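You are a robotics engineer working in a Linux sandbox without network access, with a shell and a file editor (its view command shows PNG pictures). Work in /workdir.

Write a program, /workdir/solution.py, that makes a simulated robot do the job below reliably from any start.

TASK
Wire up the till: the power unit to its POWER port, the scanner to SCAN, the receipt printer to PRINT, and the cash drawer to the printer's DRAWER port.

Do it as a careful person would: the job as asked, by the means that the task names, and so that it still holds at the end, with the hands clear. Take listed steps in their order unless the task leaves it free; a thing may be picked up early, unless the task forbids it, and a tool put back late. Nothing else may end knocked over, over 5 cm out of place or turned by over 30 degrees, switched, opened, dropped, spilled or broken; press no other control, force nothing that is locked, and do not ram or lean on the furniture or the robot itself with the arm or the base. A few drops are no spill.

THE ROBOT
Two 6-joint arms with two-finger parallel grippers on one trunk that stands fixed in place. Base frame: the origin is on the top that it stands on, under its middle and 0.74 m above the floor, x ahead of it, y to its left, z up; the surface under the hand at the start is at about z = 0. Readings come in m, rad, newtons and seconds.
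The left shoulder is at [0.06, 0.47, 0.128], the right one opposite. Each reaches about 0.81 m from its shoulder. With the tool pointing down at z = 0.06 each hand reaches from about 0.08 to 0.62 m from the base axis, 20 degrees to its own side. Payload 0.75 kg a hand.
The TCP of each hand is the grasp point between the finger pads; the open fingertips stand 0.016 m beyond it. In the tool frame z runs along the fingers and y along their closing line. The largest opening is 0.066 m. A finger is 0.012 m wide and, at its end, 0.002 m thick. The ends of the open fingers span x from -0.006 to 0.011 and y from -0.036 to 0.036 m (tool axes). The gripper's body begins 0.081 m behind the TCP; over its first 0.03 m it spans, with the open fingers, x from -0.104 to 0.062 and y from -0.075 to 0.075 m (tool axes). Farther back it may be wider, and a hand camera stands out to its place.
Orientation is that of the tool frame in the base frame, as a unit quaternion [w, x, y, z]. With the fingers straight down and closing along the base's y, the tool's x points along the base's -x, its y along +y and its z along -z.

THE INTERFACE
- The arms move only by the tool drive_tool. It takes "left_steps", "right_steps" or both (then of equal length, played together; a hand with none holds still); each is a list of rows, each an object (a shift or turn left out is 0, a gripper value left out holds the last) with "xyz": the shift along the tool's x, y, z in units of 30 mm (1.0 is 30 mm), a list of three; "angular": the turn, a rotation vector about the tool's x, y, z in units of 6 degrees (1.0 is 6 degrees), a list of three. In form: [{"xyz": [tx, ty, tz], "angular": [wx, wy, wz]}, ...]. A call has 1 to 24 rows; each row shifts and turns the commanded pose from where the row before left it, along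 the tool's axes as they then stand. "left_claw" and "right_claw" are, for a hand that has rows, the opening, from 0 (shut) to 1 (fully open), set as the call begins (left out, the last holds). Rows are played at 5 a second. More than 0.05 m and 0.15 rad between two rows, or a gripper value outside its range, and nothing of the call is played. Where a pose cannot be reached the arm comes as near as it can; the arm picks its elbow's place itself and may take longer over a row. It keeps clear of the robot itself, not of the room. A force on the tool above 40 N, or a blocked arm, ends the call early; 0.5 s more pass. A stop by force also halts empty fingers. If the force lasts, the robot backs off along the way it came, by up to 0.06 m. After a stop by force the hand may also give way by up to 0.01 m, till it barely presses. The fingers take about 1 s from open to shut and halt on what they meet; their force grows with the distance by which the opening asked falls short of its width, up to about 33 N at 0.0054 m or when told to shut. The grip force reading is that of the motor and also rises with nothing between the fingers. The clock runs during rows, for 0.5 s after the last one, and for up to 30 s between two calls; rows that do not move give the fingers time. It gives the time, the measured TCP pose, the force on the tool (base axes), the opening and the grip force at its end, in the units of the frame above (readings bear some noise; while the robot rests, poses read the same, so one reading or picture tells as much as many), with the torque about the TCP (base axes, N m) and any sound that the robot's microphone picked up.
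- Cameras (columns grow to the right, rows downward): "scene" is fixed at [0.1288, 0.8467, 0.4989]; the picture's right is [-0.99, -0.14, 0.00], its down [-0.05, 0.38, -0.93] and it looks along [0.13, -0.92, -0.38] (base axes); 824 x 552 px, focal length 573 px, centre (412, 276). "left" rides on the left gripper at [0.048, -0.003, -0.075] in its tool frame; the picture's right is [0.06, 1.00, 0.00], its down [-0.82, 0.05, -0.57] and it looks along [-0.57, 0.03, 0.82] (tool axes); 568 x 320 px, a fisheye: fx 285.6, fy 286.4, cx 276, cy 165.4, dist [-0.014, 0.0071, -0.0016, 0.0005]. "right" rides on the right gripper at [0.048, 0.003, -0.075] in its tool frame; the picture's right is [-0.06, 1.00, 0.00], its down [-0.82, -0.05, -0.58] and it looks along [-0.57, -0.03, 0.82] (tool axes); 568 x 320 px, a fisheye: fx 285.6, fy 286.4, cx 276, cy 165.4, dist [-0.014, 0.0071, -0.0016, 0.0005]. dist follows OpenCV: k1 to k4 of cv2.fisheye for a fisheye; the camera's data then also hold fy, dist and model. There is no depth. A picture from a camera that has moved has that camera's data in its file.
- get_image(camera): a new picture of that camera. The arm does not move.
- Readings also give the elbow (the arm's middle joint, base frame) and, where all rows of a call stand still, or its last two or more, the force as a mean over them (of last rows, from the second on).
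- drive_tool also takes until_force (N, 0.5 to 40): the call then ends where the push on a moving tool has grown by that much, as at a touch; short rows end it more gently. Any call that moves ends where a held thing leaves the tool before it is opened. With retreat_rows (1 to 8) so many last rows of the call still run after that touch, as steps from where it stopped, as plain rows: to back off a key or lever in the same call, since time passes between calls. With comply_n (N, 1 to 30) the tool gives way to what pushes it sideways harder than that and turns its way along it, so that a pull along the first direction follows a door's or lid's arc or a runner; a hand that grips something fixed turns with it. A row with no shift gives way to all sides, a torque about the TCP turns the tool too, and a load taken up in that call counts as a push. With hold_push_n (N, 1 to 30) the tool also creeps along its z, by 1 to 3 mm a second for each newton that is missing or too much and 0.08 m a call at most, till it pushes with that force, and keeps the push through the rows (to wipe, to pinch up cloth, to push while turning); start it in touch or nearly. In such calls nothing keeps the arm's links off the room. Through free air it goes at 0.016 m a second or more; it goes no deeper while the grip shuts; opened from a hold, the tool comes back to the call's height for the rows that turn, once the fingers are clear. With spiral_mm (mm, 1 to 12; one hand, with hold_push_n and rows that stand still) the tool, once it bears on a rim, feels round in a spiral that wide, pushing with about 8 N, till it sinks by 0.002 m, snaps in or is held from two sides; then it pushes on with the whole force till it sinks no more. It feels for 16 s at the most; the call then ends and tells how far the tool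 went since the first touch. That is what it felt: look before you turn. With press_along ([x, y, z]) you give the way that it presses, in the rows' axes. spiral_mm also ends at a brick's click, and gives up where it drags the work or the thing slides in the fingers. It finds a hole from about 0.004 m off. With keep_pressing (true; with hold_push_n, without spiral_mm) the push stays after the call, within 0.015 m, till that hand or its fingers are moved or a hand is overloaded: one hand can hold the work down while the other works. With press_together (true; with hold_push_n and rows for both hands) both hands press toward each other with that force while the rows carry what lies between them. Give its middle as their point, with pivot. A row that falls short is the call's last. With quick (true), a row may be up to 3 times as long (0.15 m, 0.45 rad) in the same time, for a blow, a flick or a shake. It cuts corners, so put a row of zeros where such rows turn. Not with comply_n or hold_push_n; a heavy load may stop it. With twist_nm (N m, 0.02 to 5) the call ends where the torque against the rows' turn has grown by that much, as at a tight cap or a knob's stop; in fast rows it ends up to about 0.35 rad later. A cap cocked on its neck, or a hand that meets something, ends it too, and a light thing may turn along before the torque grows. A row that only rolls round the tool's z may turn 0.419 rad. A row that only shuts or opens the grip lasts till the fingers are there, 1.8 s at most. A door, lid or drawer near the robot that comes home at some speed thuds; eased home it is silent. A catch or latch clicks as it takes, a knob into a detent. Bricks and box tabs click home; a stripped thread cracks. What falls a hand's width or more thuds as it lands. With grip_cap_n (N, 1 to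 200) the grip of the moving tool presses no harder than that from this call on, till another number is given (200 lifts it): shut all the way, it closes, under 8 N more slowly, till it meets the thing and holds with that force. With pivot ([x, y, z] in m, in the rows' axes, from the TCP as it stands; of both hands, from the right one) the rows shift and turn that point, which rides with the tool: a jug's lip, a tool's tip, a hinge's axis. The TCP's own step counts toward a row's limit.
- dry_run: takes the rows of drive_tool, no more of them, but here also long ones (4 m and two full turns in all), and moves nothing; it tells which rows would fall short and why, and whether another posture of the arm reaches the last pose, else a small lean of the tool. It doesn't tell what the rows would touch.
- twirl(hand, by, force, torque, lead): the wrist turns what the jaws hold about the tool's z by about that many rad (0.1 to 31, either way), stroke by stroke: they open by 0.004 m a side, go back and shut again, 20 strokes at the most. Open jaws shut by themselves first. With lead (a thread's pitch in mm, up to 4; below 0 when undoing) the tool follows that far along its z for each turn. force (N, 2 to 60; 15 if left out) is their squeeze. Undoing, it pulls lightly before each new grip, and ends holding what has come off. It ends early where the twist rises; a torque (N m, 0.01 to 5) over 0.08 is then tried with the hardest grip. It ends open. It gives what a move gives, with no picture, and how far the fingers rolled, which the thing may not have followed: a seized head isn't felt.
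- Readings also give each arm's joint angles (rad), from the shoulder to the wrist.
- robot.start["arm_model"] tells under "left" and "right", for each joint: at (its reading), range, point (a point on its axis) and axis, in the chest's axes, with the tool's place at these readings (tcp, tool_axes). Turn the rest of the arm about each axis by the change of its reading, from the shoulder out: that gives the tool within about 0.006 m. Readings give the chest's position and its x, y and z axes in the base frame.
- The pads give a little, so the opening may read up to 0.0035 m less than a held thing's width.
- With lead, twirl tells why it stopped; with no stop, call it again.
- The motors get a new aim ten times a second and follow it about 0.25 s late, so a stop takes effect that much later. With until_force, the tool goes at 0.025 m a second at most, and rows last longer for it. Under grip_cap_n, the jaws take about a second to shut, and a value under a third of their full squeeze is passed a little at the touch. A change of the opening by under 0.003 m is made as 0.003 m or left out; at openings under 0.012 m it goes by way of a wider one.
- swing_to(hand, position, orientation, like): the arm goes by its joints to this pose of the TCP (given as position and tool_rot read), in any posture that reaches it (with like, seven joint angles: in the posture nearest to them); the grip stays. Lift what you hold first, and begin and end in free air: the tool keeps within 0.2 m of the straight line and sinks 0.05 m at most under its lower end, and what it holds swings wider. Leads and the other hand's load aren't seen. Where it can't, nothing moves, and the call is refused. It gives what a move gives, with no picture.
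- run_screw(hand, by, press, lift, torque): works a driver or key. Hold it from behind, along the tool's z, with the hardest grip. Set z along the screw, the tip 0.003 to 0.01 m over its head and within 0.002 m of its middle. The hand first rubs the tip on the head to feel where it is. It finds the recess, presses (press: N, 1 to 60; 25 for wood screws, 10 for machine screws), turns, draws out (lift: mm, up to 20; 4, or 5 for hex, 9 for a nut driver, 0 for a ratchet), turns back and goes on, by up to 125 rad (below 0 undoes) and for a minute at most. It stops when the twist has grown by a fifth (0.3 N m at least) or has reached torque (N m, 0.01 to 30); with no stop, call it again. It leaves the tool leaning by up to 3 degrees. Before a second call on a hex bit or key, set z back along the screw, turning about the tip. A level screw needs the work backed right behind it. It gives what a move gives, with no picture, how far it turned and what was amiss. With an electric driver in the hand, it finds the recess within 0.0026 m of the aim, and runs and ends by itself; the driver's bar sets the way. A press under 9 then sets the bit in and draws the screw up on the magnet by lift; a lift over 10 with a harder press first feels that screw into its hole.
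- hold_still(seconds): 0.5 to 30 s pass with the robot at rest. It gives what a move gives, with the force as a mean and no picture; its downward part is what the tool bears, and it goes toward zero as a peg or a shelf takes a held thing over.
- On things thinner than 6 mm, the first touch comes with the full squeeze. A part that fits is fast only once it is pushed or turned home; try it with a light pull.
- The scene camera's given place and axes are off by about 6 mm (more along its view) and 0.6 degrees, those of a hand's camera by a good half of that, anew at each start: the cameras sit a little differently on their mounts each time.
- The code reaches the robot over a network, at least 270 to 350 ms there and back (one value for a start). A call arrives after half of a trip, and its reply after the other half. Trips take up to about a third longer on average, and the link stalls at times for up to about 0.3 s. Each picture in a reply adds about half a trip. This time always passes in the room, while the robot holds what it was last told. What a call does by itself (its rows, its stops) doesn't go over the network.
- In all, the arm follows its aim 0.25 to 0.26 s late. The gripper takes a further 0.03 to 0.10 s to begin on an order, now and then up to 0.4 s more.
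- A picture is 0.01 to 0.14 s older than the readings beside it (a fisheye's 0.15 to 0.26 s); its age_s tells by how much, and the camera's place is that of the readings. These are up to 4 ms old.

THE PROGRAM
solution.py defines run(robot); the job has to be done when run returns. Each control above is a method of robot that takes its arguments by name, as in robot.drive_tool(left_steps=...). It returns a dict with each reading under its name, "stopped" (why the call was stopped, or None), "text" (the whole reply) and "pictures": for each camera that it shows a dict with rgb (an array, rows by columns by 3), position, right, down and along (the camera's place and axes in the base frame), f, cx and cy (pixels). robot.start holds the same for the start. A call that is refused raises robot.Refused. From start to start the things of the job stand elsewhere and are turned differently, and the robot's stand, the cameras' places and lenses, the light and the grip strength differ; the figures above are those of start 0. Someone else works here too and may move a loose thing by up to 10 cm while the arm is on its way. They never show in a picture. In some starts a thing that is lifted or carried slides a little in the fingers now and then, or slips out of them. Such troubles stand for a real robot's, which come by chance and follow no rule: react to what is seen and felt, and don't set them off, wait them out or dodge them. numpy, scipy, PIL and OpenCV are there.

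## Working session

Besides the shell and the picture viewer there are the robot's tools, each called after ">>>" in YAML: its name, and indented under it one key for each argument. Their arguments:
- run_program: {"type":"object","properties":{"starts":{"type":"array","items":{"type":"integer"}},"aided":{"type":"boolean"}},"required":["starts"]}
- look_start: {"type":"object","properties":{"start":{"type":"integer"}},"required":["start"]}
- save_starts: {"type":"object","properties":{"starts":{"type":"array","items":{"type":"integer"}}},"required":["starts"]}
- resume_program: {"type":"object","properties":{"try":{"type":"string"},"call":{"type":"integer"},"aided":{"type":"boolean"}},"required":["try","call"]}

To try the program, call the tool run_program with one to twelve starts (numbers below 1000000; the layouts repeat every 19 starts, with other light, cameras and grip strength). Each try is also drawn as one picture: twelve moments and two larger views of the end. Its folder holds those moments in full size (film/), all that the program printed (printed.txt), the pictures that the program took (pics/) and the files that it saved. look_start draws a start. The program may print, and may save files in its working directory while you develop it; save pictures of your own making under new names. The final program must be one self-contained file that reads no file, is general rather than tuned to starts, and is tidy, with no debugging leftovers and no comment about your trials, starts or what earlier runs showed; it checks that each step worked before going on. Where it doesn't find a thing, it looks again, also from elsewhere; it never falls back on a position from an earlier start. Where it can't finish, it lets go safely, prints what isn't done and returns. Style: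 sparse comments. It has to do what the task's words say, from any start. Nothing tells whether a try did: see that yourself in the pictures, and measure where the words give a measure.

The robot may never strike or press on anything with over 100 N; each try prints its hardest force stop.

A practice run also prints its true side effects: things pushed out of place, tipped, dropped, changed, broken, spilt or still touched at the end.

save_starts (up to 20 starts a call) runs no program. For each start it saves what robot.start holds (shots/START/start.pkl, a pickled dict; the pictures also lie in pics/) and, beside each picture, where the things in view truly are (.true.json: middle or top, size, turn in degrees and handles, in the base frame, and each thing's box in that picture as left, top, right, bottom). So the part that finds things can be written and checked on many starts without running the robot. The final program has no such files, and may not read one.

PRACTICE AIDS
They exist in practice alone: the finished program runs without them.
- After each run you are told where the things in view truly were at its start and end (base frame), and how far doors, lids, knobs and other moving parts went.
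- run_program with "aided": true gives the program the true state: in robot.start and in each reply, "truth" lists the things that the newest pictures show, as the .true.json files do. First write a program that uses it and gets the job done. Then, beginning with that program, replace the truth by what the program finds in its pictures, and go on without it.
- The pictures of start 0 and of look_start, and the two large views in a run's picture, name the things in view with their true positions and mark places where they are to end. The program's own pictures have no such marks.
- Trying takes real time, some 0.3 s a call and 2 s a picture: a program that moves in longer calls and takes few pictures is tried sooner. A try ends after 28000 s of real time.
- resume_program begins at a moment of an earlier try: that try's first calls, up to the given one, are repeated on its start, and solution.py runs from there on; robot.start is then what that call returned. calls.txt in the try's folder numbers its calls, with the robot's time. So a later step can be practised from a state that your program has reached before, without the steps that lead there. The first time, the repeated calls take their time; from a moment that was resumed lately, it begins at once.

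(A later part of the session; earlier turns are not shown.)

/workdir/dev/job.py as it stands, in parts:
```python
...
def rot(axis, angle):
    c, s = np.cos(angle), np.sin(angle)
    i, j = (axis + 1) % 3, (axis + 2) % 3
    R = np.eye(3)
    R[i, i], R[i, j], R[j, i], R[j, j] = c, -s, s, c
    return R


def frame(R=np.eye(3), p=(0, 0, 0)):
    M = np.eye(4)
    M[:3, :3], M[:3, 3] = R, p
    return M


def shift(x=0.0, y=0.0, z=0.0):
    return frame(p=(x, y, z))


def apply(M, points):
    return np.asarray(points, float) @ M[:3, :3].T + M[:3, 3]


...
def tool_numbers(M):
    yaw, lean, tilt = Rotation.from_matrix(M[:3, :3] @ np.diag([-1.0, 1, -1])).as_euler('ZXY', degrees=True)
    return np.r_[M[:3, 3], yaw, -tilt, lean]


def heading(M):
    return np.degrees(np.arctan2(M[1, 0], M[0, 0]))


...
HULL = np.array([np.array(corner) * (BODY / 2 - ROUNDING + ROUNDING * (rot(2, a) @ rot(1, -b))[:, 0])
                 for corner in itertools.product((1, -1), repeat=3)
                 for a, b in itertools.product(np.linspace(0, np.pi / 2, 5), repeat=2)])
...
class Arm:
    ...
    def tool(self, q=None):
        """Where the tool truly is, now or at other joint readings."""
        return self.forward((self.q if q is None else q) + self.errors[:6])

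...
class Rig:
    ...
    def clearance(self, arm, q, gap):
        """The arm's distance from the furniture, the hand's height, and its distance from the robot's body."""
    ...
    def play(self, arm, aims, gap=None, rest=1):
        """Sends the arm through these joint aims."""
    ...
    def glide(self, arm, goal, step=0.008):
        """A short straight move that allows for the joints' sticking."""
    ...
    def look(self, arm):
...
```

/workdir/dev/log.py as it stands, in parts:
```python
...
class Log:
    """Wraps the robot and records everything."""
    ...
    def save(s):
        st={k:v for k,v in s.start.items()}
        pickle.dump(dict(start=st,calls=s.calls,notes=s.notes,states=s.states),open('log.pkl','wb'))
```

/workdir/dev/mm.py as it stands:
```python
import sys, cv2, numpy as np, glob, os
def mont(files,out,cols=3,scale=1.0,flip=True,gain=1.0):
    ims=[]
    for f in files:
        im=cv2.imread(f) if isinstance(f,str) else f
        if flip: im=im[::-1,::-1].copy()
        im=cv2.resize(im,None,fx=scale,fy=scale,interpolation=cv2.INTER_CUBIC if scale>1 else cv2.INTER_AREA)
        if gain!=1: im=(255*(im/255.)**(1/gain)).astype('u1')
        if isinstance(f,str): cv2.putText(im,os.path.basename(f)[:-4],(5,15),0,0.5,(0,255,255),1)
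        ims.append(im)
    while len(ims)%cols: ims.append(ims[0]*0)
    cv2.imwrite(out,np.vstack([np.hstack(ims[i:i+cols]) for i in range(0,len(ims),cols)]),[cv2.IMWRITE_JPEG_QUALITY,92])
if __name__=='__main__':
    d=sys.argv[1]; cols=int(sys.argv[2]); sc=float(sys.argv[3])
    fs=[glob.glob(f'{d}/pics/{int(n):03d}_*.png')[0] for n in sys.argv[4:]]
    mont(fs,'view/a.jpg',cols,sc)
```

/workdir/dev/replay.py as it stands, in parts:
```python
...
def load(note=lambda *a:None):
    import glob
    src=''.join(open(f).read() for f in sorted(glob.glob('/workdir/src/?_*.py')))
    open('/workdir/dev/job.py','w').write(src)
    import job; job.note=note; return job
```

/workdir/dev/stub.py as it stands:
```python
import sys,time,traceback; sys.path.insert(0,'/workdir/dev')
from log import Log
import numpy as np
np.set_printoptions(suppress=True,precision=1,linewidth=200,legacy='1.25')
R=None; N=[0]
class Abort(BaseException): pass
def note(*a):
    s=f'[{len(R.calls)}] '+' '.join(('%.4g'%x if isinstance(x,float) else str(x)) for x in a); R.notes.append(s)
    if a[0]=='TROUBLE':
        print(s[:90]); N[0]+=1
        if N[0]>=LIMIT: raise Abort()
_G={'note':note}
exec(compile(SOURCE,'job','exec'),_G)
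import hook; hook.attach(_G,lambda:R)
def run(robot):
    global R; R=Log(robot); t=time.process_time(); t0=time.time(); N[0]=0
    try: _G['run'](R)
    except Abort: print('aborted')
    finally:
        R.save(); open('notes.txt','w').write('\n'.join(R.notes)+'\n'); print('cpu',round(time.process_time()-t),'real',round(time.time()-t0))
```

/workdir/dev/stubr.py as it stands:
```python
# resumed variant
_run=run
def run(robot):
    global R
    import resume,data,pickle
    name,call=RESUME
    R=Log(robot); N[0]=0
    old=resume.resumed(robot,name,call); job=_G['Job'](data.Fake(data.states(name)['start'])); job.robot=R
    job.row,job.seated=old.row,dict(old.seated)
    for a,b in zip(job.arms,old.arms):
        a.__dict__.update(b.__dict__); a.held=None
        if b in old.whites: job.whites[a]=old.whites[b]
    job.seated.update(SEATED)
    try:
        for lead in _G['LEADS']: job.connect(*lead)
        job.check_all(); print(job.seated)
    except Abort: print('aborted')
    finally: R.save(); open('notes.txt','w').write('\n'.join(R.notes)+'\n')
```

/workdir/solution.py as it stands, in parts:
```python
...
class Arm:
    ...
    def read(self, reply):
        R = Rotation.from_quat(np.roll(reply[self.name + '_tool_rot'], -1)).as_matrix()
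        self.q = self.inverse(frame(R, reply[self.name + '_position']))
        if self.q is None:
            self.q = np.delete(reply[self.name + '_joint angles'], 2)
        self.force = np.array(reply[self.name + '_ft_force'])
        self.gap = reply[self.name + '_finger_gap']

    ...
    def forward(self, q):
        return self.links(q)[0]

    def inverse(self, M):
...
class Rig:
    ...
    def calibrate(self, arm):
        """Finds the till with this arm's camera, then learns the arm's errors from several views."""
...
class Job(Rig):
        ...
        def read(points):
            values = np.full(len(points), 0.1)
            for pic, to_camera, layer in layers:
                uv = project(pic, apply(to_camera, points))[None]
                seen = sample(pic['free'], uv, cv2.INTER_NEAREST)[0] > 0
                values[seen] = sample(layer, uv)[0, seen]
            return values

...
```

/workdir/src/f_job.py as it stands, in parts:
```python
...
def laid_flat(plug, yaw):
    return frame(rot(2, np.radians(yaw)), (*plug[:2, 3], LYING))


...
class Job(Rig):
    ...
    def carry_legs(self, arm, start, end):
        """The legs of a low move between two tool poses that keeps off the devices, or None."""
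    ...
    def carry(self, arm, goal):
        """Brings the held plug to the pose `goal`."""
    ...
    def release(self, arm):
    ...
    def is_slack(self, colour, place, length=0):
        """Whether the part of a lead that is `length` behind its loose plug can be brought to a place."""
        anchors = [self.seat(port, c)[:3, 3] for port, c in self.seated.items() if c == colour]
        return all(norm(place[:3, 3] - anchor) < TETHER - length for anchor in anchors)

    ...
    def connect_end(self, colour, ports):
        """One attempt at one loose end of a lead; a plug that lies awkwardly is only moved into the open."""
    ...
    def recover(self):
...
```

View /workdir/view/a.jpg

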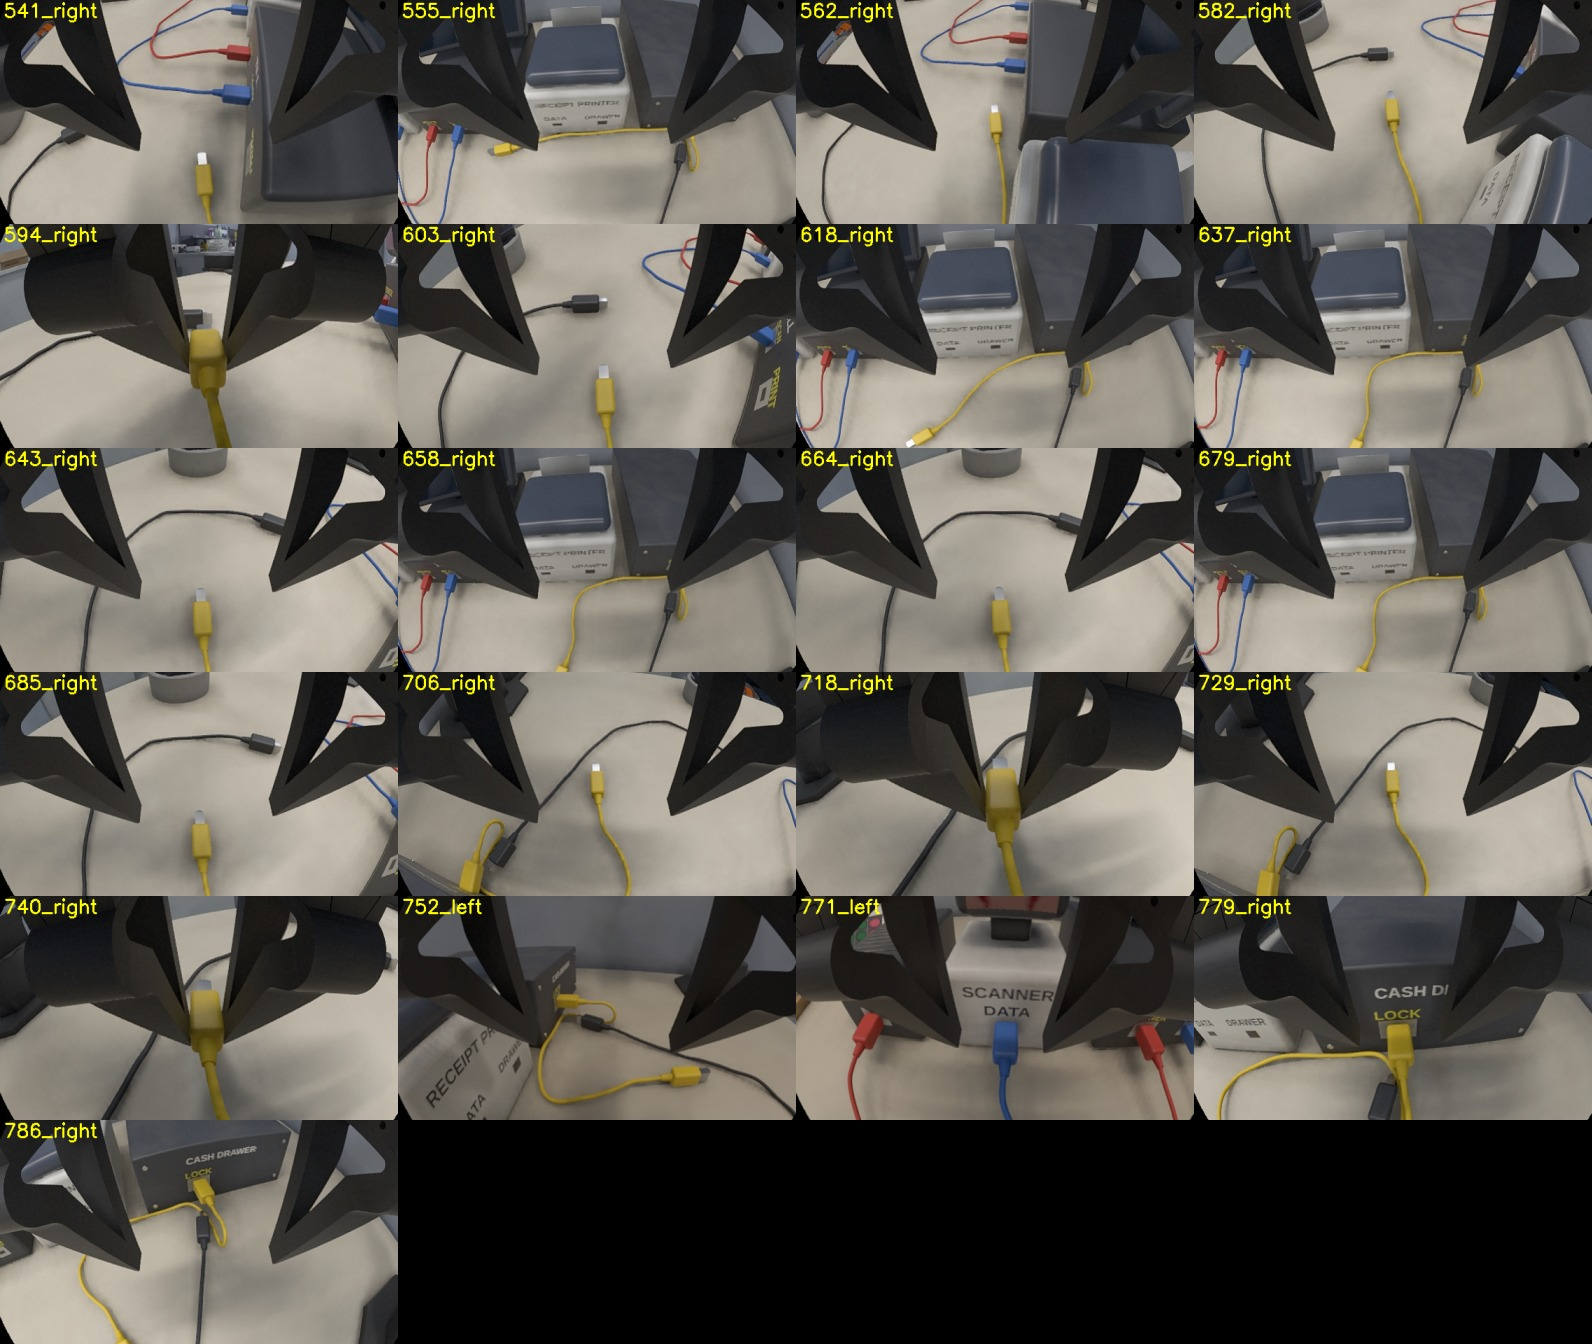

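```bash
cd /workdir && cat src/c_plug.py
```

```text
# ---------------------------------------------------------------- plugs
# Plug frame: origin in the middle of the body, x towards the tip, z up.
BODY, ROUNDING = np.array([0.030, 0.017, 0.015]), 0.003
TIP = {'red': 0.010, 'blue': 0.010, 'black': 0.010, 'yellow': 0.014}
LYING, CABLE = BODY[2] / 2, 0.002
HULL = np.array([np.array(corner) * (BODY / 2 - ROUNDING + ROUNDING * (rot(2, a) @ rot(1, -b))[:, 0])
                 for corner in itertools.product((1, -1), repeat=3)
                 for a, b in itertools.product(np.linspace(0, np.pi / 2, 5), repeat=2)])
BOX = HULL[::6]
STEM = BOX * (0.6, 0.3, 0.33) - (0.022, 0, 0)
NOSE = BOX * (0.4, 0.85, 0.5) + (0.02, 0, 0)
SLIDES = [frame(rot(1, pitch), (x / 1000, 0, z / 1000))
          for x, z in ((0, 0), (5, 0), (-5, 0), (0, 3), (0, 6), (0, -3)) for pitch in (0, 0.25, -0.25)]


def likeness(rgb, colour):
    """From 0 to 1, in a picture balanced so that the counter is grey at 170."""
    r, g, b = np.moveaxis(rgb + 4.0, -1, 0)
    total = r + g + b
    if colour == 'red':
        return np.clip(((r - np.maximum(g, b)) / total - 0.05) / 0.13, 0, 1)
    if colour == 'yellow':
        return np.clip(((np.minimum(r, g) - b) / total - 0.06) / 0.11, 0, 1)
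    if colour == 'blue':
        return np.clip(np.minimum(((b - r) / total - 0.09) / 0.13, (b - r - 10) / 16), 0, 1)
    return np.clip(np.log(480 / total) / 1.5, 0, 1) * np.clip(2.5 - np.ptp(rgb, axis=-1) / (total / 3 + 30) / 0.2, 0, 1)


def silhouette(pic, M, *solids):
    """The pixels that convex solids cover, given in the frame M."""
    mask = np.zeros(pic['gray'].shape, 'u1')
    for points in solids:
        X = apply(inv(pic['camera']) @ M, points)
        if X[:, 2].min() > 0.02:
            cv2.fillConvexPoly(mask, cv2.convexHull(project(pic, X).round().astype('i4')), 1)
    return mask


def lead_cover(pic, colour):
    """How far each pixel shows a lead of this colour; shadows and tints do not count."""
    return np.clip((likeness(pic['balanced'], colour).astype('f4') - 0.55) / 0.2, 0, 1)


def other_leads(pic, colour, but=None):
    return np.max([lead_cover(pic, c) for c in TIP if c not in (colour, but)], 0)


def unhidden(pic, colour):
    """The picture with what other coloured leads hide marked as unseen."""
    hidden = cv2.dilate((other_leads(pic, colour, 'black') > 0.3).astype('u1'), np.ones((3, 3), 'u1'))
    return dict(pic, free=pic['free'] & 1 - hidden, in_view=pic['free'])


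def finger_outline(side, gap):
    """Corners of a finger as the hand's camera sees it, in tool axes."""
    corners = np.array([(-22.4, 5.3, -45), (-0.6, -0.7, 15), (9.5, -0.6, 15), (20.9, 25.3, -42)]) / 1000
    return (corners + [0, gap / 2, 0]) * [1, side, 1]


def finger_mask(pic, camera_in_tool, gap):
    v, u = np.indices(pic['gray'].shape)
    mask = (np.hypot(u - pic['cx'], v - pic['cy']) > 1.07 * pic['f']).astype('u1')
    for side in (1, -1):
        root = np.array([(0.0183, gap / 2 + 0.0194, -0.029), (0.027, gap / 2 + 0.032, -0.045),
                         (0.03, 0.1, -0.06), (-0.04, 0.1, -0.1)])
        corners = np.vstack([finger_outline(side, gap)[:3], root * [1, side, 1]])
        border = np.vstack([np.linspace(a, b, 12) for a, b in zip(corners, np.roll(corners, -1, 0))])
        cv2.fillPoly(mask, [project(pic, apply(inv(camera_in_tool), border)).round().astype('i4')], 1)
    return cv2.dilate(mask, np.ones((5, 5), 'u1'))


def with_normals(pic, M, points, tangents):
    uv = project(pic, apply(M, points))
    t = project(pic, apply(M, points + 0.05 * tangents)) - uv
    return uv, t[:, ::-1] * [1, -1] / (norm(t, axis=1, keepdims=True) + 1e-12)


def plug_outline(pic, M, hull=HULL, step=0.0012):
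    """Points on the silhouette of a plug at M in the camera's frame, their pixels and outward normals."""
    distance = norm(M[:3, 3])
    view = M[:3, 3] / distance
    across = np.cross([0, 1, 0], view)
    X = apply(M, hull)
    flat = X @ np.c_[across, np.cross(view, across)] / norm(across) / (X @ view)[:, None] * distance
    ring = cv2.convexHull(flat.astype('f4'), returnPoints=False)[:, 0]
    ring = np.r_[ring, ring[0]]
    length = np.r_[0, np.cumsum(norm(np.diff(flat[ring], axis=0), axis=1))]
    before, points, after = (np.stack([np.interp((np.arange(0, length[-1], step) + d) % length[-1], length, v)
                                       for v in hull[ring].T], -1) for d in (-step / 3, 0, step / 3))
    uv, normals = with_normals(pic, M, points, after - before)
    normals *= np.sign(((uv - uv.mean(0)) * normals).sum(1))[:, None]
    stem = project(pic, apply(M, np.outer(np.linspace(-0.014, -0.045, 14), [1, 0, 0])))
    keep = norm(uv[:, None] - stem, axis=-1).min(1) > 0.0048 * pic['f'] / distance
    keep &= (sample(pic['free'], uv[None], cv2.INTER_NEAREST)[0] > 0)
    return points[keep], uv[keep], normals[keep]


def find_edges(image, uv, normals, reach, colour):
    """Where the colour ends along each normal, and how surely."""
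    t = np.arange(-reach - 3, reach + 3.01, 0.5)
    along = normals[:, ::-1] * [-1, 1]
    profile = sum(sample(image, (uv + k * along)[:, None] + t[:, None] * normals[:, None]) for k in (-1, 0, 1)) / 3
    like = likeness(profile, colour)
    score = (norm(profile[:, 8:-4] - profile[:, 4:-8], axis=-1) * like[:, 2:-10]
             * np.clip(like[:, 2:-10] - like[:, 10:-2], 0, 1) * np.exp(-0.5 * (t[6:-6] / (reach + 1)) ** 2))
    i, k = np.arange(len(uv)), score.argmax(1)
    window = profile[i[:, None], k[:, None] + np.arange(2, 11)]
    step = window[:, 0] - window[:, -1]
    contrast = norm(step, axis=1)
    inside = np.clip(np.einsum('nkc,nc->nk', window - window[:, -1:], step) / (contrast[:, None] ** 2 + 1e-6), 0, 1)
    edges = uv + (t[k + 2] + 0.5 * (inside.sum(1) - 0.5))[:, None] * normals
    return edges, (score[i, k] > 5) * np.clip(contrast / 50, 0, 1)


def fit_outline(pic, guess, sigma, outline, colour, reaches):
    """Moves a thing (pose in the camera's frame) onto its edges: (pose, length of the outline that fits, share)."""
    prior, v = np.array(sigma, float) ** -2, np.zeros(6)
    for reach in reaches:
        points, uv, normals = outline(pic, guess @ from_vector(v))
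        if len(points) < 8:
            return guess, 0, 0.0
        edges, sure = find_edges(pic['balanced'], uv, normals, reach, colour)

        def misses(v):
            return ((project(pic, apply(guess @ from_vector(v), points)) - edges) * normals).sum(1)

        for _ in range(3):
            r, J = jacobian(misses, v)
            w = sure / (1 + (r / (0.3 * reach)) ** 2) ** 2 / (0.4 * reach) ** 2
            v = v - np.linalg.solve(J.T * w @ J + np.diag(prior), J.T * w @ r + prior * v)
    good = (abs(misses(v)) < 1) & (sure > 0.2)
    return guess @ from_vector(v), int(good.sum()), good.mean()


def judge_held(pic, M, colour):
    """How many points of a held plug's outline the picture bears out, and how many it contradicts."""
    points, uv, normals = plug_outline(pic, M)
    if len(points) < 8:
        return 0, 0
    (near, sure), (far, seen) = (find_edges(pic['balanced'], uv, normals, reach, colour) for reach in (2, 9))
    good = (abs(((near - uv) * normals).sum(1)) < 1) & (sure > 0.2)
    # The front edge can merge with the hole or a dark housing behind it.
    merged = np.where(seen > 0.2, (((far - uv) * normals).sum(1) > 0) & (points[:, 0] > 0), colour == 'black')
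    return int(good.sum()), int(np.sum(~good & ~merged))


def fit_held(pic, colour, guess):
    """A plug in the fingers that may have slid from `guess` (camera frame): its pose and how well that fits."""
    M = fit_outline(pic, guess, (0.001, 0.001, 0.001, 0.01, 0.02, 0.004), plug_outline, colour, (6, 4, 2, 2))[0]
    good, bad = judge_held(pic, M, colour)
    fits = [(good - bad + 3, M, good - bad)]
    for slide in SLIDES if bad > 3 or good < 28 else ():
        sigma = (0.003, 0.001, 0.002, 0.03, 0.08, 0.01)
        M = fit_outline(pic, guess @ slide, sigma, plug_outline, colour, (10, 6, 3, 2, 2))[0]
        support, slid = np.subtract(*judge_held(pic, M, colour)), to_vector(inv(guess) @ M)
        fits.append((support - 1000 * norm(slid[:3]) - 20 * abs(slid[4]), M, support))
    return max(fits, key=lambda fit: fit[0])[1:]


def fit_plugged(pic, colour, seat):
    """The pose of a plug that is home at `seat` (camera frame) or hangs part way out; None if there is none."""
    mouth = shift(BODY[0] / 2 + 0.004)
    straight = [shift(-out) for out in (0, 0.004, 0.008)]
    askew = [shift(-out) @ mouth @ frame(rot(2, yaw) @ rot(1, droop)) @ inv(mouth)
             for out, yaw, droop in itertools.product((0.005, 0.009), (0, 0.15, -0.15), (0, -0.2))]
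    for starts, sigma, least in ((straight, (0.003, 0.001, 0.0005, 0.01, 0.03, 0.03), 0.45),
                                 (askew, (0.003, 0.002, 0.001, 0.05, 0.08, 0.08), 0.55)):
        fits = [fit_outline(pic, seat @ start, sigma, plug_outline, colour, (6, 4, 3, 2)) for start in starts]
        M, _, share = max(fits, key=lambda fit: fit[1])
        note('home', starts is askew, to_vector(inv(seat) @ M) * 1000, share)
        if share > least:
            return M
    return None


def from_above(pic, xs, ys, z):
    """Pixels of a level grid, and which of them the camera sees well."""
    X, Y = np.meshgrid(xs, ys, indexing='ij')
    points = np.stack([X, Y, np.full_like(X, z)], -1)
    uv = project(pic, apply(inv(pic['camera']), points))
    distance = norm(points - pic['camera'][:3, 3], axis=-1)
    return uv, (sample(pic['free'], uv, cv2.INTER_NEAREST) > 0) & (distance < min(0.5, 2.6 * pic['camera'][2, 3]))


def stem_contrast(pic, like, M):
    """How clearly the strain relief stands out behind a plug at M; None if it is hidden."""
    X = inv(pic['camera']) @ M
    axis = apply(X, np.outer(np.linspace(-0.020, -0.040, 15), [1, 0, 0]))
    across = np.cross(X[:3, 0], X[:3, 3])
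    uv = project(pic, axis + np.array([0, -0.0058, 0.0058])[:, None, None] * across / norm(across))
    free, in_view = (sample(pic[mask], uv, cv2.INTER_NEAREST) for mask in ('free', 'in_view'))
    seen = np.flatnonzero(free[0] & in_view.all(0))[:8]
    middle, left, right = sample(like, uv)[:, seen]
    return np.mean(middle - 0.7 * np.minimum(left, right) - 0.3 * np.maximum(left, right)) if len(seen) > 2 else None


def best_cover(pic, like, place):
    """The lying plug near `place` whose body and strain relief cover the colour best: (overlap, pose)."""
    to_camera = inv(pic['camera'])
    centre = apply(to_camera, place)
    pixel = norm(centre) / pic['f']
    half, play = int(0.036 / pixel), int(0.008 / pixel)
    corner = project(pic, centre).round() - half
    grid = corner - play + np.stack(np.meshgrid(*[np.arange(2 * (half + play) + 1)] * 2), -1)
    free = sample(pic['free'], grid, cv2.INTER_NEAREST).astype('f4')
    seen = sample(like, grid, cv2.INTER_NEAREST) * free

    def filled(part):
        total, area = (cv2.matchTemplate(image, part.astype('f4'), cv2.TM_CCORR) for image in (seen, free))
        return total / (area + 0.1 * part.sum() + 1)

    tries = []
    for angle in np.radians(np.arange(0, 360, 10)):
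        M = frame(rot(2, angle), place)
        body, stem, tip = parts = np.zeros((3, 2 * half + 1, 2 * half + 1), 'u1')
        for part, points in zip(parts, (BOX, STEM, NOSE)):
            uv = project(pic, apply(to_camera @ M, points)) - corner
            cv2.fillConvexPoly(part, cv2.convexHull((16 * uv).astype('i4')), 1, 8, 4)
        wide = int(0.004 / pixel) * 2 + 1
        rim = cv2.dilate(body, np.ones((wide, wide), 'u1')) > (body | stem | tip)
        score = filled(body) + 0.4 * filled(stem > body) - filled(rim)
        r, c = np.unravel_index(score.argmax(), score.shape)
        tries.append((score[r, c], M, (c - play, r - play)))
    overlap, M, offset = max(tries, key=lambda t: t[0])
    rates = jacobian(lambda v: project(pic, apply(to_camera, place + np.r_[v, 0])), np.zeros(2))[1]
    return overlap, shift(*np.linalg.solve(rates, offset)) @ M


def fit_lying(pic, colour, guess):
    """A plug that lies flat, on its side or askew near `guess`: its pose, and how much of its outline fits."""
    level, fits = rot(2, np.radians(heading(guess))), []
    starts = [(frame(level, (*guess[:2, 3], BODY[2 - on_side] / 2)), on_side, (0.03, 0.05)) for on_side in (0, 1)]
    starts += [(frame(level @ rot(0, roll), (*guess[:2, 3], LYING + 0.003)), 0, (0.2, 0.15)) for roll in (0.3, -0.3)]
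    for start, on_side, tumble in starts + [(guess, 0, (0.1, 0.1))] * int(guess[2, 2] < 0.98):
        outline = functools.partial(plug_outline, hull=HULL[:, (0, 1 + on_side, 2 - on_side)])
        sigma = (0.004, 0.004, 0.002, *tumble, 0.2)
        M, count, share = fit_outline(pic, inv(pic['camera']) @ start, sigma, outline, colour, (5, 3, 2, 2))
        fits.append((pic['camera'] @ M, share * min(1, count / 35) - 0.15 * bool(fits)))
        if fits[0][1] > 0.85:
            break
    return max(fits, key=lambda fit: fit[1])


def blobs(pic, like, colour, front):
    """Places before the devices where a colour covers about as much as a plug does."""
    xs, ys = np.arange(-0.06, front, 0.0015), np.arange(-0.62, 0.62, 0.0015)
    uv, seen = from_above(pic, xs, ys, LYING)
    crossed = cv2.dilate((sample(other_leads(pic, colour), uv) > 0.3).astype('u1'), np.ones((3, 3), 'u1'))
    for level in (0.75, 0.6, 0.42) if colour == 'black' else (0.5,):
        area = ((sample(like, uv) > level) & seen).astype('u1')
        area |= crossed & cv2.morphologyEx(area, cv2.MORPH_CLOSE, np.ones((7, 7), 'u1'), borderValue=0)
        depth = 0.0015 * cv2.distanceTransform(area, cv2.DIST_L2, 5)
        count, labels, stats, middles = cv2.connectedComponentsWithStats((depth > 0.0058).astype('u1'))
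        for k in range(1, count):
            if stats[k, 2:4].max() < 35 and depth[labels == k].max() < 0.018:
                yield np.array([xs[0] + 0.0015 * middles[k, 1], ys[0] + 0.0015 * middles[k, 0], LYING])


def find_plugs(pic, colour, front, expected=None):
    """The plugs of a colour that lie in view before the devices; an expected one may be less distinct."""
    like = likeness(pic['balanced'], colour).astype('f4')
    places = [(place, 0.58) for place in blobs(pic, like, colour, front)]
    if expected is not None:
        places.append((np.r_[expected[:2, 3], LYING], 0.4))
    pic, plugs = unhidden(pic, colour), []
    for place, least in places:
        if any(norm(M[:3, 3] - place) < 0.014 for M in plugs):
            continue
        overlap, guess = best_cover(pic, like, place)
        if overlap < 0.35:
            continue
        M = fit_lying(pic, colour, guess)[0]
        M = max(M, M @ frame(rot(2, np.pi)), key=lambda P: stem_contrast(pic, like, P) or 0.2)
        M, share = fit_lying(pic, colour, M)
        known = expected is not None and norm((M - expected)[:2, 3]) < 0.012 and M[:3, 0] @ expected[:3, 0] > 0.9
        distinct = (share > least and (stem_contrast(pic, like, M) or 0) > 0.28) or (known and share > 0.7)
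        if distinct and all(norm((P - M)[:3, 3]) > 0.014 for P in plugs):
            plugs.append(M)
    return plugs
```

```bash
cd /workdir/dev && cat rb.sh build.sh; ls; python3 - <<'EOF'
import cv2,numpy as np
R='/workdir/runs/036_start189/pics/'
def crop(n,cx,cy,w=60):
    im=cv2.imread(R+n+'.png')[::-1,::-1]
    x0=int(np.clip(cx-w,0,568-2*w)); y0=int(np.clip(cy-w,0,320-2*w))
    c=im[y0:y0+2*w,x0:x0+2*w]
    c=(255*(c/255)**.6).astype('u1')
    c=cv2.resize(c,(400,400),interpolation=cv2.INTER_CUBIC); cv2.putText(c,n,(5,24),0,.8,(0,255,255),2); return c
L=[('224_left',303,260),('249_left',295,250),('252_left',293,240),('260_left',290,190),
('603_right',275,112),('541_right',290,245),('603_right',295,240),('594_right',295,180),
('718_right',293,160),('752_left',415,220),('297_right',285,230),('300_right',297,220)]
ims=[crop(*l) for l in L]
cv2.imwrite('/workdir/view/a.jpg',np.vstack([np.hstack(ims[i:i+4]) for i in range(0,12,4)]))
EOF
```

```text
# rb.sh RUN CALL [seated dict] [limit]
cd /workdir; sh dev/build.sh ${4:-5}; (echo "RESUME=('$1',$2); SEATED=${3:-dict()}"; cat dev/stubr.py) >> solution.py
cd /workdir; cat src/?_*.py > dev/job.py
python3 - <<Q
s=open('/workdir/dev/job.py').read(); compile(s,'job','exec')
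open('/workdir/solution.py','w').write('LIMIT=${1:-4}\nSOURCE='+repr(s)+'\n'+open('/workdir/dev/stub.py').read())
Q
__pycache__
aims.py
al.pkl
ba.pkl
ba.py
build.sh
c1.py
clean.py
cmpf.py
cmpv.py
cv.py
data.py
dbg1.py
dbg2.py
e1.py
e2.py
e3.py
e4.py
e5.py
e6.py
e7.py
ed.py
em.pkl
em.py
ends.py
exp_head.py
face.py
final.py
final_v1.py
final_v2.py
fm.py
fo.py
fv.py
glob_.py
gs.py
gs2.py
h1.py
hd.py
heldset.py
hf1.py
hf2.py
hf3.py
hf4.py
hook.py
hs.py
hv.py
hz.py
job.py
job_031.py
k1.py
k2.py
kin.py
log.py
lp.py
lz.py
mm.py
mont.py
mv.py
nt.sh
obs.pkl
ov.py
pl.py
plan.py
plug.py
ps.py
pv.py
rb.sh
replay.py
resume.py
sl.py
st.py
stem1.py
stub.py
stubr.py
t1.py
t10.py
t2.py
t3.py
t4.py
t5.py
t6.py
t7.py
t8.py
t9.py
t_g.py
t_pp.py
t_pp2.py
t_s.py
top.py
tx.py
u1.py
u10.py
u2.py
u3.py
u4.py
u5.py
u6.py
u7.py
u8.pkl
u8.py
u9.py
v1.py
v2.py
v3.py
v4.py
v5.py
v6.py
v6b.py
vl.py
```

View /workdir/view/a.jpg

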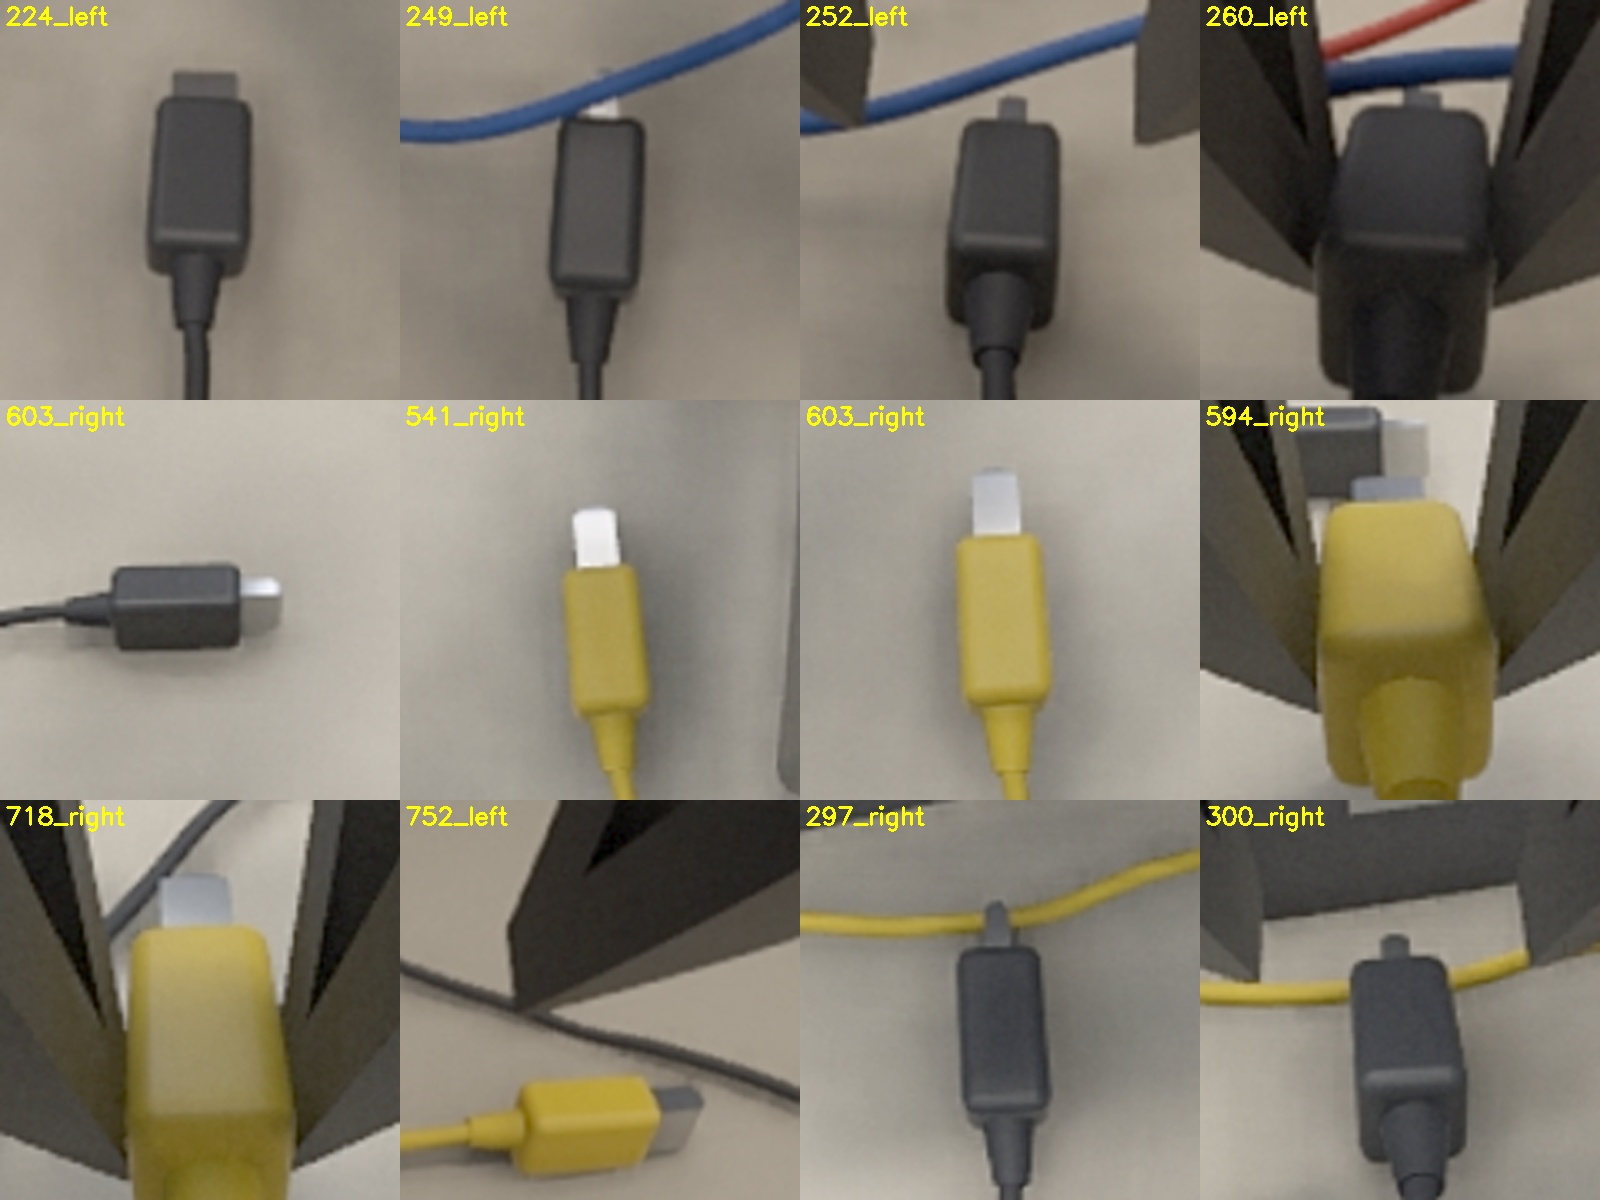

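```bash
cd /workdir/dev && cat stub.py stubr.py; cat final.py; cat mv.py; cat nt.sh
```

```text
import sys,time,traceback; sys.path.insert(0,'/workdir/dev')
from log import Log
import numpy as np
np.set_printoptions(suppress=True,precision=1,linewidth=200,legacy='1.25')
R=None; N=[0]
class Abort(BaseException): pass
def note(*a):
    s=f'[{len(R.calls)}] '+' '.join(('%.4g'%x if isinstance(x,float) else str(x)) for x in a); R.notes.append(s)
    if a[0]=='TROUBLE':
        print(s[:90]); N[0]+=1
        if N[0]>=LIMIT: raise Abort()
_G={'note':note}
exec(compile(SOURCE,'job','exec'),_G)
import hook; hook.attach(_G,lambda:R)
def run(robot):
    global R; R=Log(robot); t=time.process_time(); t0=time.time(); N[0]=0
    try: _G['run'](R)
    except Abort: print('aborted')
    finally:
        R.save(); open('notes.txt','w').write('\n'.join(R.notes)+'\n'); print('cpu',round(time.process_time()-t),'real',round(time.time()-t0))
# resumed variant
_run=run
def run(robot):
    global R
    import resume,data,pickle
    name,call=RESUME
    R=Log(robot); N[0]=0
    old=resume.resumed(robot,name,call); job=_G['Job'](data.Fake(data.states(name)['start'])); job.robot=R
    job.row,job.seated=old.row,dict(old.seated)
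    for a,b in zip(job.arms,old.arms):
        a.__dict__.update(b.__dict__); a.held=None
        if b in old.whites: job.whites[a]=old.whites[b]
    job.seated.update(SEATED)
    try:
        for lead in _G['LEADS']: job.connect(*lead)
        job.check_all(); print(job.seated)
    except Abort: print('aborted')
    finally: R.save(); open('notes.txt','w').write('\n'.join(R.notes)+'\n')
"""Builds the self-contained program from src, without the notes."""
import ast,glob,sys
src=''.join(open(f).read() for f in sorted(glob.glob('/workdir/src/?_*.py')))
lines=src.split('\n'); drop=set()
for n in ast.walk(ast.parse(src)):
    if isinstance(n,ast.Expr) and isinstance(n.value,ast.Call) and getattr(n.value.func,'id','')=='note':
        a=n.value.args
        if a and getattr(a[0],'value','')=='TROUBLE':
            lines[n.lineno-1]=' '*n.col_offset+"print(f'Setback: {trouble}')"
        else: drop|=set(range(n.lineno-1,n.end_lineno))
out='\n'.join(l for i,l in enumerate(lines) if i not in drop).rstrip('\n')+'\n'
compile(out,'solution','exec'); assert 'note(' not in out
open(sys.argv[1] if len(sys.argv)>1 else '/workdir/solution.py','w').write(out)
print(len(out.split('\n')),'lines; longest',max(map(len,out.split('\n'))))
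"""mv.py cols scale run:call ..."""
import sys,glob,pickle,cv2,numpy as np; sys.path.insert(0,'/workdir/dev')
from mm import mont
ims=[]; last=None
for a in sys.argv[3:]:
    r,cs=a.split(':'); r=r if '_' in r else r.replace('.','_start')
    L=pickle.load(open(f'/workdir/runs/{r}/log.pkl','rb'))
    for i in map(int,cs.split(',')):
        while L['calls'][i-1][0]!='get_image': i-=1
        for nm,p in L['calls'][i-1][2]['pictures'].items():
            im=p['rgb'][::-1,::-1,::-1].copy(); cv2.putText(im,f'{r} {i} {nm[0]}',(5,20),0,.7,(0,255,255),2); ims.append(im)
mont(ims,'/workdir/view/a.jpg',int(sys.argv[1]),float(sys.argv[2]),flip=False)
# nt.sh RUN from to [exclude pattern]
awk -v a=$2 -v b=$3 '{n=substr($1,2)+0; if(n>=a&&n<=b)print}' /workdir/runs/$1/notes.txt | grep -v "learn\|calib\|${4:-face\|held}" | sed 's/  */ /g' | cut -c1-${5:-170}
```

```bash
cd /workdir/dev && cat log.py hook.py | head -70; cat > stubx.py <<'EOF'
# experiment variant for runs without a log
def run(robot):
    global R
    import pickle,os
    from scipy.spatial.transform import Rotation
    R=Log(robot); N[0]=0; G=_G
    start=dict(R.hold_still(seconds=0.5))
    start['pictures']={n:R.get_image(camera=n)['pictures'][n] for n in ('left','right')}
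    class S: pass
    s=S(); s.start=start; job=G['Job'](s); job.robot=R
    for a in job.arms:
        M=G['shift'](z=0.01)@a.forward(a.q)
        rep=R.swing_to(hand=a.name,position=list(M[:3,3]),orientation=list(np.roll(Rotation.from_matrix(M[:3,:3]).as_quat(),1)),like=list(start[a.name+'_joint angles']))
        a.aim=a.inverse(M); a.read(rep)
    job.seated.update(SEATED)
    cache=f'/workdir/dev/cal_{KEY}.pkl'
    try:
        if os.path.exists(cache):
            job.row,d=pickle.load(open(cache,'rb'))
            for a in job.arms: a.errors,a.eye,job.whites[a]=d[a.name]
        else:
            for a in (job.right,job.left): job.calibrate(a)
            pickle.dump((job.row,{a.name:(a.errors,a.eye,job.whites[a]) for a in job.arms}),open(cache,'wb'))
        note('calib',job.row[:3,3]*1000)
        experiment(job,G)
    except Abort: print('aborted')
    finally: R.save(); open('notes.txt','w').write('\n'.join(R.notes)+'\n')
EOF
cat > xb.sh <<'EOF'
# xb.sh KEY "seated dict" experiment-file [limit]
cd /workdir; sh dev/build.sh ${4:-8}; (echo "KEY='$1'; SEATED=$2"; cat dev/$3 dev/stubx.py) >> solution.py
EOF
sed -n 236,246p ../runs/036_start189/calls.txt; sed -n 738,750p ../runs/036_start189/calls.txt; sed -n 780,790p ../runs/036_start189/calls.txt; sed -n '856,866p;920,926p' ../runs/034_start132/calls.txt
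```

```text
import pickle
class Log:
    """Wraps the robot and records everything."""
    def __init__(s,robot): s._r=robot; s.start=robot.start; s.Refused=robot.Refused; s.calls=[]; s.notes=[]; s.states={}
    def __getattr__(s,n):
        f=getattr(s._r,n)
        def g(**k):
            r=f(**k); c=dict(r)
            if 'pictures' in c: c['pictures']={a:dict(b) for a,b in c['pictures'].items()}
            s.calls.append((n,k,c)); return r
        return g
    def save(s):
        st={k:v for k,v in s.start.items()}
        pickle.dump(dict(start=st,calls=s.calls,notes=s.notes,states=s.states),open('log.pkl','wb'))
import numpy as np
def attach(G,get):
    look=G['Rig'].look
    def wrapped(self,arm):
        pic=look(self,arm); R=get()
        R.states[len(R.calls)]=dict(arm=arm.name,q=pic['q'],camera=pic['camera'],gap=arm.gap,eye=arm.camera_in_tool(),row=self.row.copy(),white=self.whites.get(arm),
            held=None if arm.held is None else arm.held.copy(),errors=arm.errors.copy(),mount=arm.mount,seated=dict(self.seated),caller=__import__('sys')._getframe(1).f_code.co_name)
        return pic
    G['Rig'].look=wrapped
236 442.0 s drive_tool
237 442.3 s get_image
238 444.2 s drive_tool
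239 445.6 s drive_tool
240 447.2 s drive_tool
241 449.5 s drive_tool
242 451.1 s drive_tool
243 451.5 s get_image
244 453.4 s drive_tool
245 455.1 s drive_tool
246 456.9 s drive_tool
738 1408.3 s drive_tool
739 1411.1 s drive_tool
740 1411.4 s get_image
741 1413.8 s drive_tool
742 1414.1 s get_image
743 1419.5 s drive_tool
744 1424.9 s drive_tool
745 1425.3 s get_image
746 1428.7 s drive_tool
747 1429.0 s get_image
748 1432.7 s drive_tool
749 1434.8 s drive_tool
750 1435.1 s get_image
780 1491.2 s drive_tool
781 1494.0 s drive_tool
782 1494.3 s get_image
783 1496.6 s drive_tool
784 1497.0 s get_image
785 1501.1 s drive_tool
786 1501.4 s get_image
787 1504.4 s drive_tool
788 1504.8 s get_image
789 1508.2 s drive_tool
790 1509.6 s drive_tool
856 1648.2 s drive_tool
857 1650.0 s drive_tool
858 1651.9 s drive_tool
859 1656.8 s drive_tool
860 1657.2 s get_image
861 1662.0 s drive_tool
862 1662.3 s get_image
863 1665.3 s drive_tool
864 1665.6 s get_image
865 1669.8 s drive_tool
866 1671.9 s drive_tool
920 1785.8 s drive_tool
921 1786.2 s get_image
922 1791.5 s drive_tool
923 1797.0 s drive_tool
924 1797.4 s get_image
925 1802.1 s drive_tool
926 1802.5 s get_image
```

```bash
cd /workdir/dev && cat > x1.py <<'EOF'
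def roll_over(job,G,arm,colour,sign,ROLL):
    import itertools
    globals().update({k:G[k] for k in 'shift laid_flat heading frame rot inv apply HULL tool_numbers'.split()})
    plug=arm.tool()@arm.held
    for side,turn,back in itertools.product((sign,-sign),(0,30,-30,60,-60),(0,-0.04,-0.08)):
        goal=shift(back,0,0.025)@laid_flat(plug,heading(plug)+turn)@frame(rot(0,side*ROLL))
        if job.is_slack(colour,goal) and job.carry_legs(arm,arm.tool(arm.aim),goal@inv(arm.held)):
            note('ROLL',side,turn,back,tool_numbers(goal@inv(arm.held))[3:])
            job.carry(arm,goal); break
    else: note('no roll')
    lowest=min(apply(arm.tool()@arm.held,HULL)[:,2].min(),job.clearance(arm,arm.q,0.027)[1])
    job.glide(arm,shift(z=0.002-lowest)@arm.tool())
    note('down',(arm.tool()@arm.held)[:3,3]*1000,arm.force)
    job.look(arm)
    job.play(arm,[],0.027,rest=3); job.look(arm)
    job.release(arm); job.look(arm)
def experiment(job,G):
    for colour,ports in TODO:
      job.tried,job.pinched=[],[]; sign=SIGN
      for k in range(6):
        missing=[p for p in ports if p not in job.seated]
        if not missing: break
        try: job.connect_end(colour,missing)
        except G['Trouble'] as t:
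            note('trouble',t)
            for arm in job.arms:
                if arm.held is not None and 0.013<arm.gap<0.015:
                    try: roll_over(job,G,arm,colour,sign,0.95); sign=-sign
                    except G['Trouble'] as t: note('trouble',t)
            job.recover()
    print(job.seated)
EOF
(cat x1.py; echo "TODO=[('black',('PRINTER','PRINT'))]; SIGN=1") > x1a.py; sh xb.sh 189 "dict(OUT='red',POWER='red',SCANNER='blue',SCAN='blue')" x1a.py
```

```text
(no output)
```

>>> resume_program:
  try: "036_start189"
  call: 237

```text
start 189: the program ran to its end; ended at 1144 s after 326 calls; force stops 0; side effects: none; picture: runs/037_start189/film.png
truly, at the start (base frame, m): red lead middle [0.306, 0.09, 0.004]; red plug middle [0.287, 0.311, 0.008], turned -6.0 degrees; red plug middle [0.354, -0.129, 0.008], turned -176.0 degrees; yellow lead middle [0.361, -0.259, 0.003]; yellow plug middle [0.358, -0.033, 0.008], turned 1.0 degrees; yellow plug middle [0.364, -0.485, 0.008], turned -179.0 degrees; blue lead middle [0.324, 0.097, 0.003]; blue plug middle [0.347, 0.317, 0.008], turned 0.0 degrees; blue plug middle [0.31, -0.124, 0.008], turned -171.0 degrees; black lead middle [0.321, -0.13, 0.004]; black plug middle [0.346, 0.093, 0.008], turned -6.0 degrees; black plug middle [0.295, -0.353, 0.008], turned 172.0 degrees
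truly, at the end (base frame, m): red lead middle [0.267, 0.249, 0.015]; red plug middle [0.366, 0.385, 0.032], turned -90.0 degrees; red plug middle [0.367, 0.145, 0.032], turned -89.0 degrees; yellow lead middle [0.361, -0.259, 0.003]; yellow plug middle [0.359, -0.033, 0.008], turned 0.0 degrees; yellow plug middle [0.364, -0.485, 0.008], turned -179.0 degrees; blue lead middle [0.252, 0.16, 0.007]; blue plug middle [0.367, 0.27, 0.032], turned -90.0 degrees; blue plug middle [0.356, 0.062, 0.008], turned -86.0 degrees; black lead middle [0.257, -0.125, 0.011]; black plug middle [0.367, 0.005, 0.032], turned 90.0 degrees; black plug middle [0.324, -0.306, 0.008], turned 51.0 degrees
{'OUT': 'red', 'POWER': 'red', 'SCANNER': 'blue', 'SCAN': 'blue', 'PRINT': 'black'}
```

```bash
cd /workdir/dev && sh nt.sh 037_start189 0 400 'face\|held\|tip\|descent' 170
```

```text
[45] options [(6.2, 'l', [0.253, 0.064], 58, 'PRINT'), (6.5, 'r', [0.253, 0.064], 58, 'PRINT'), (25.4, 'l', [0.335, -0.282], -11, 'PRINTER'), (14.4, 'r', [0.335, -0.282],
[50] grasp black PRINT left [253.4 65.6 7.1] 57.25 0 [57.3 32. 0. ]
[53] hover [ 0.6 -0.4 0.7 -5.9 -20.9 -0.8] 0.8187
[57] gap 0.0138
[59] hold 0 0 0.0138 0
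[59] trouble the fingers do not hold the plug alone and squarely
[59] ROLL 1 60 -0.04 [117.1 31.1 54.4]
[64] down [210.3 67.1 28.3] [-2.5 0.3 14.6]
[75] options [(6.7, 'l', [0.196, 0.069], 70, 'PRINT'), (7.1, 'r', [0.196, 0.069], 70, 'PRINT'), (23.8, 'l', [0.335, -0.282], -10, 'PRINTER'), (12.8, 'r', [0.335, -0.282],
[80] grasp black PRINT left [197. 70.2 7. ] 69.1 0.7165 [69.1 32. 0. ]
[83] hover [ 0.6 -0. 0.8 1.1 -17.6 2.8] 0.8311
[88] gap 0.0138
[90] hold 9 0 0.0138 0
[90] trouble the fingers do not hold the plug alone and squarely
[90] ROLL 1 30 -0.04 [99.3 31.2 54.4]
[94] down [155.4 72.5 23.6] [ 0.2 -1.4 1.9]
[113] options [(8.1, 'l', [0.148, 0.072], 83, 'PRINT'), (8.1, 'r', [0.148, 0.072], 83, 'PRINT'), (23.1, 'l', [0.335, -0.28], -11, 'PRINTER'), (11.5, 'r', [0.335, -0.28], 
[118] grasp black PRINT left [149.2 74.7 6.8] 83 0.06656 [83. 32. 0.]
[121] hover [ 0.8 0.1 1.2 -0.7 -28.1 1.5] 0.85
[125] gap 0.0138
[127] hold 1 0 0.0138 0
[127] trouble the fingers do not hold the plug alone and squarely
[127] ROLL 1 0 -0.04 [83.1 30.6 54.4]
[131] down [107.7 78. 22.6] [-0.7 -1.3 1.5]
[150] options [(12.0, 'l', [0.1, 0.078], 88, 'PRINT'), (11.3, 'r', [0.1, 0.078], 88, 'PRINT'), (23.3, 'l', [0.333, -0.279], -37, 'PRINTER'), (12.2, 'r', [0.333, -0.279], 
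[158] grasp black PRINT right [100.2 78.5 8.5] 87.69 0.4045 [87.7 28. 0. ]
[162] hover [ 0.5 -0.9 0.1 0.8 -25.1 1.8] 0.85
[166] gap 0.0138
[168] hold 1 0 0.0138 0
[168] trouble the fingers do not hold the plug alone and squarely
[169] ROLL 1 0 0 [87.6 27.1 54.4]
[174] down [99. 77.2 20.2] [ 0.4 -2.4 5. ]
[217] options [(14.1, 'l', [0.09, 0.075], 90, 'PRINT'), (13.9, 'r', [0.09, 0.075], 90, 'PRINT'), (25.2, 'l', [0.334, -0.282], -41, 'PRINTER'), (11.2, 'r', [0.334, -0.282]
[222] grasp black PRINTER right [ 333.4 -277.5 7.5] -37.08 0.003483 [-37.1 32. 0. ]
[225] hover [ 3.1 -0.8 -0.3 -0.2 -21.2 0.2] 0.8143
[229] gap 0.0138
[231] hold 0 0 0.0138 0
[231] trouble the fingers do not hold the plug alone and squarely
[231] ROLL 1 60 0 [22.3 31.1 54.4]
[236] down [ 333.6 -280. 22.1] [-1.1 0.4 5.1]
[287] options [(9.7, 'l', [0.114, 0.014], 96, 'PRINT'), (10.7, 'r', [0.114, 0.014], 96, 'PRINT'), (18.1, 'l', [0.333, -0.299], -3, 'PRINTER'), (12.2, 'r', [0.333, -0.299]
[296] grasp black PRINT left [113.5 15.4 6.2] 96.6 1.411 [84.6 28. 0. ]
[301] hover [ 0.9 -1. 1.1 -23.1 -23. 2.5] 0.8636
[305] gap 0.0159
[307] hold 33 0 0.0159 0.000598
[318] press 0 [ 2.2 -0.8 -0.3] [-4.5 6.7 0.1] False
[319] press 6 [ 4.5 -0.5 -0.4] [-10. 5.4 0.8] False
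[320] press 11 [ 5.9 0.1 -0.5] [-15. 5.6 -1.2] False
[321] press 16 [10. 0.1 -0.5] [-17.4 1.2 -2.2] True
[326] port PRINT
[326] home False [-0.2 0.1 -0.2 -0.1 3.3 6.5] 0.6119
```

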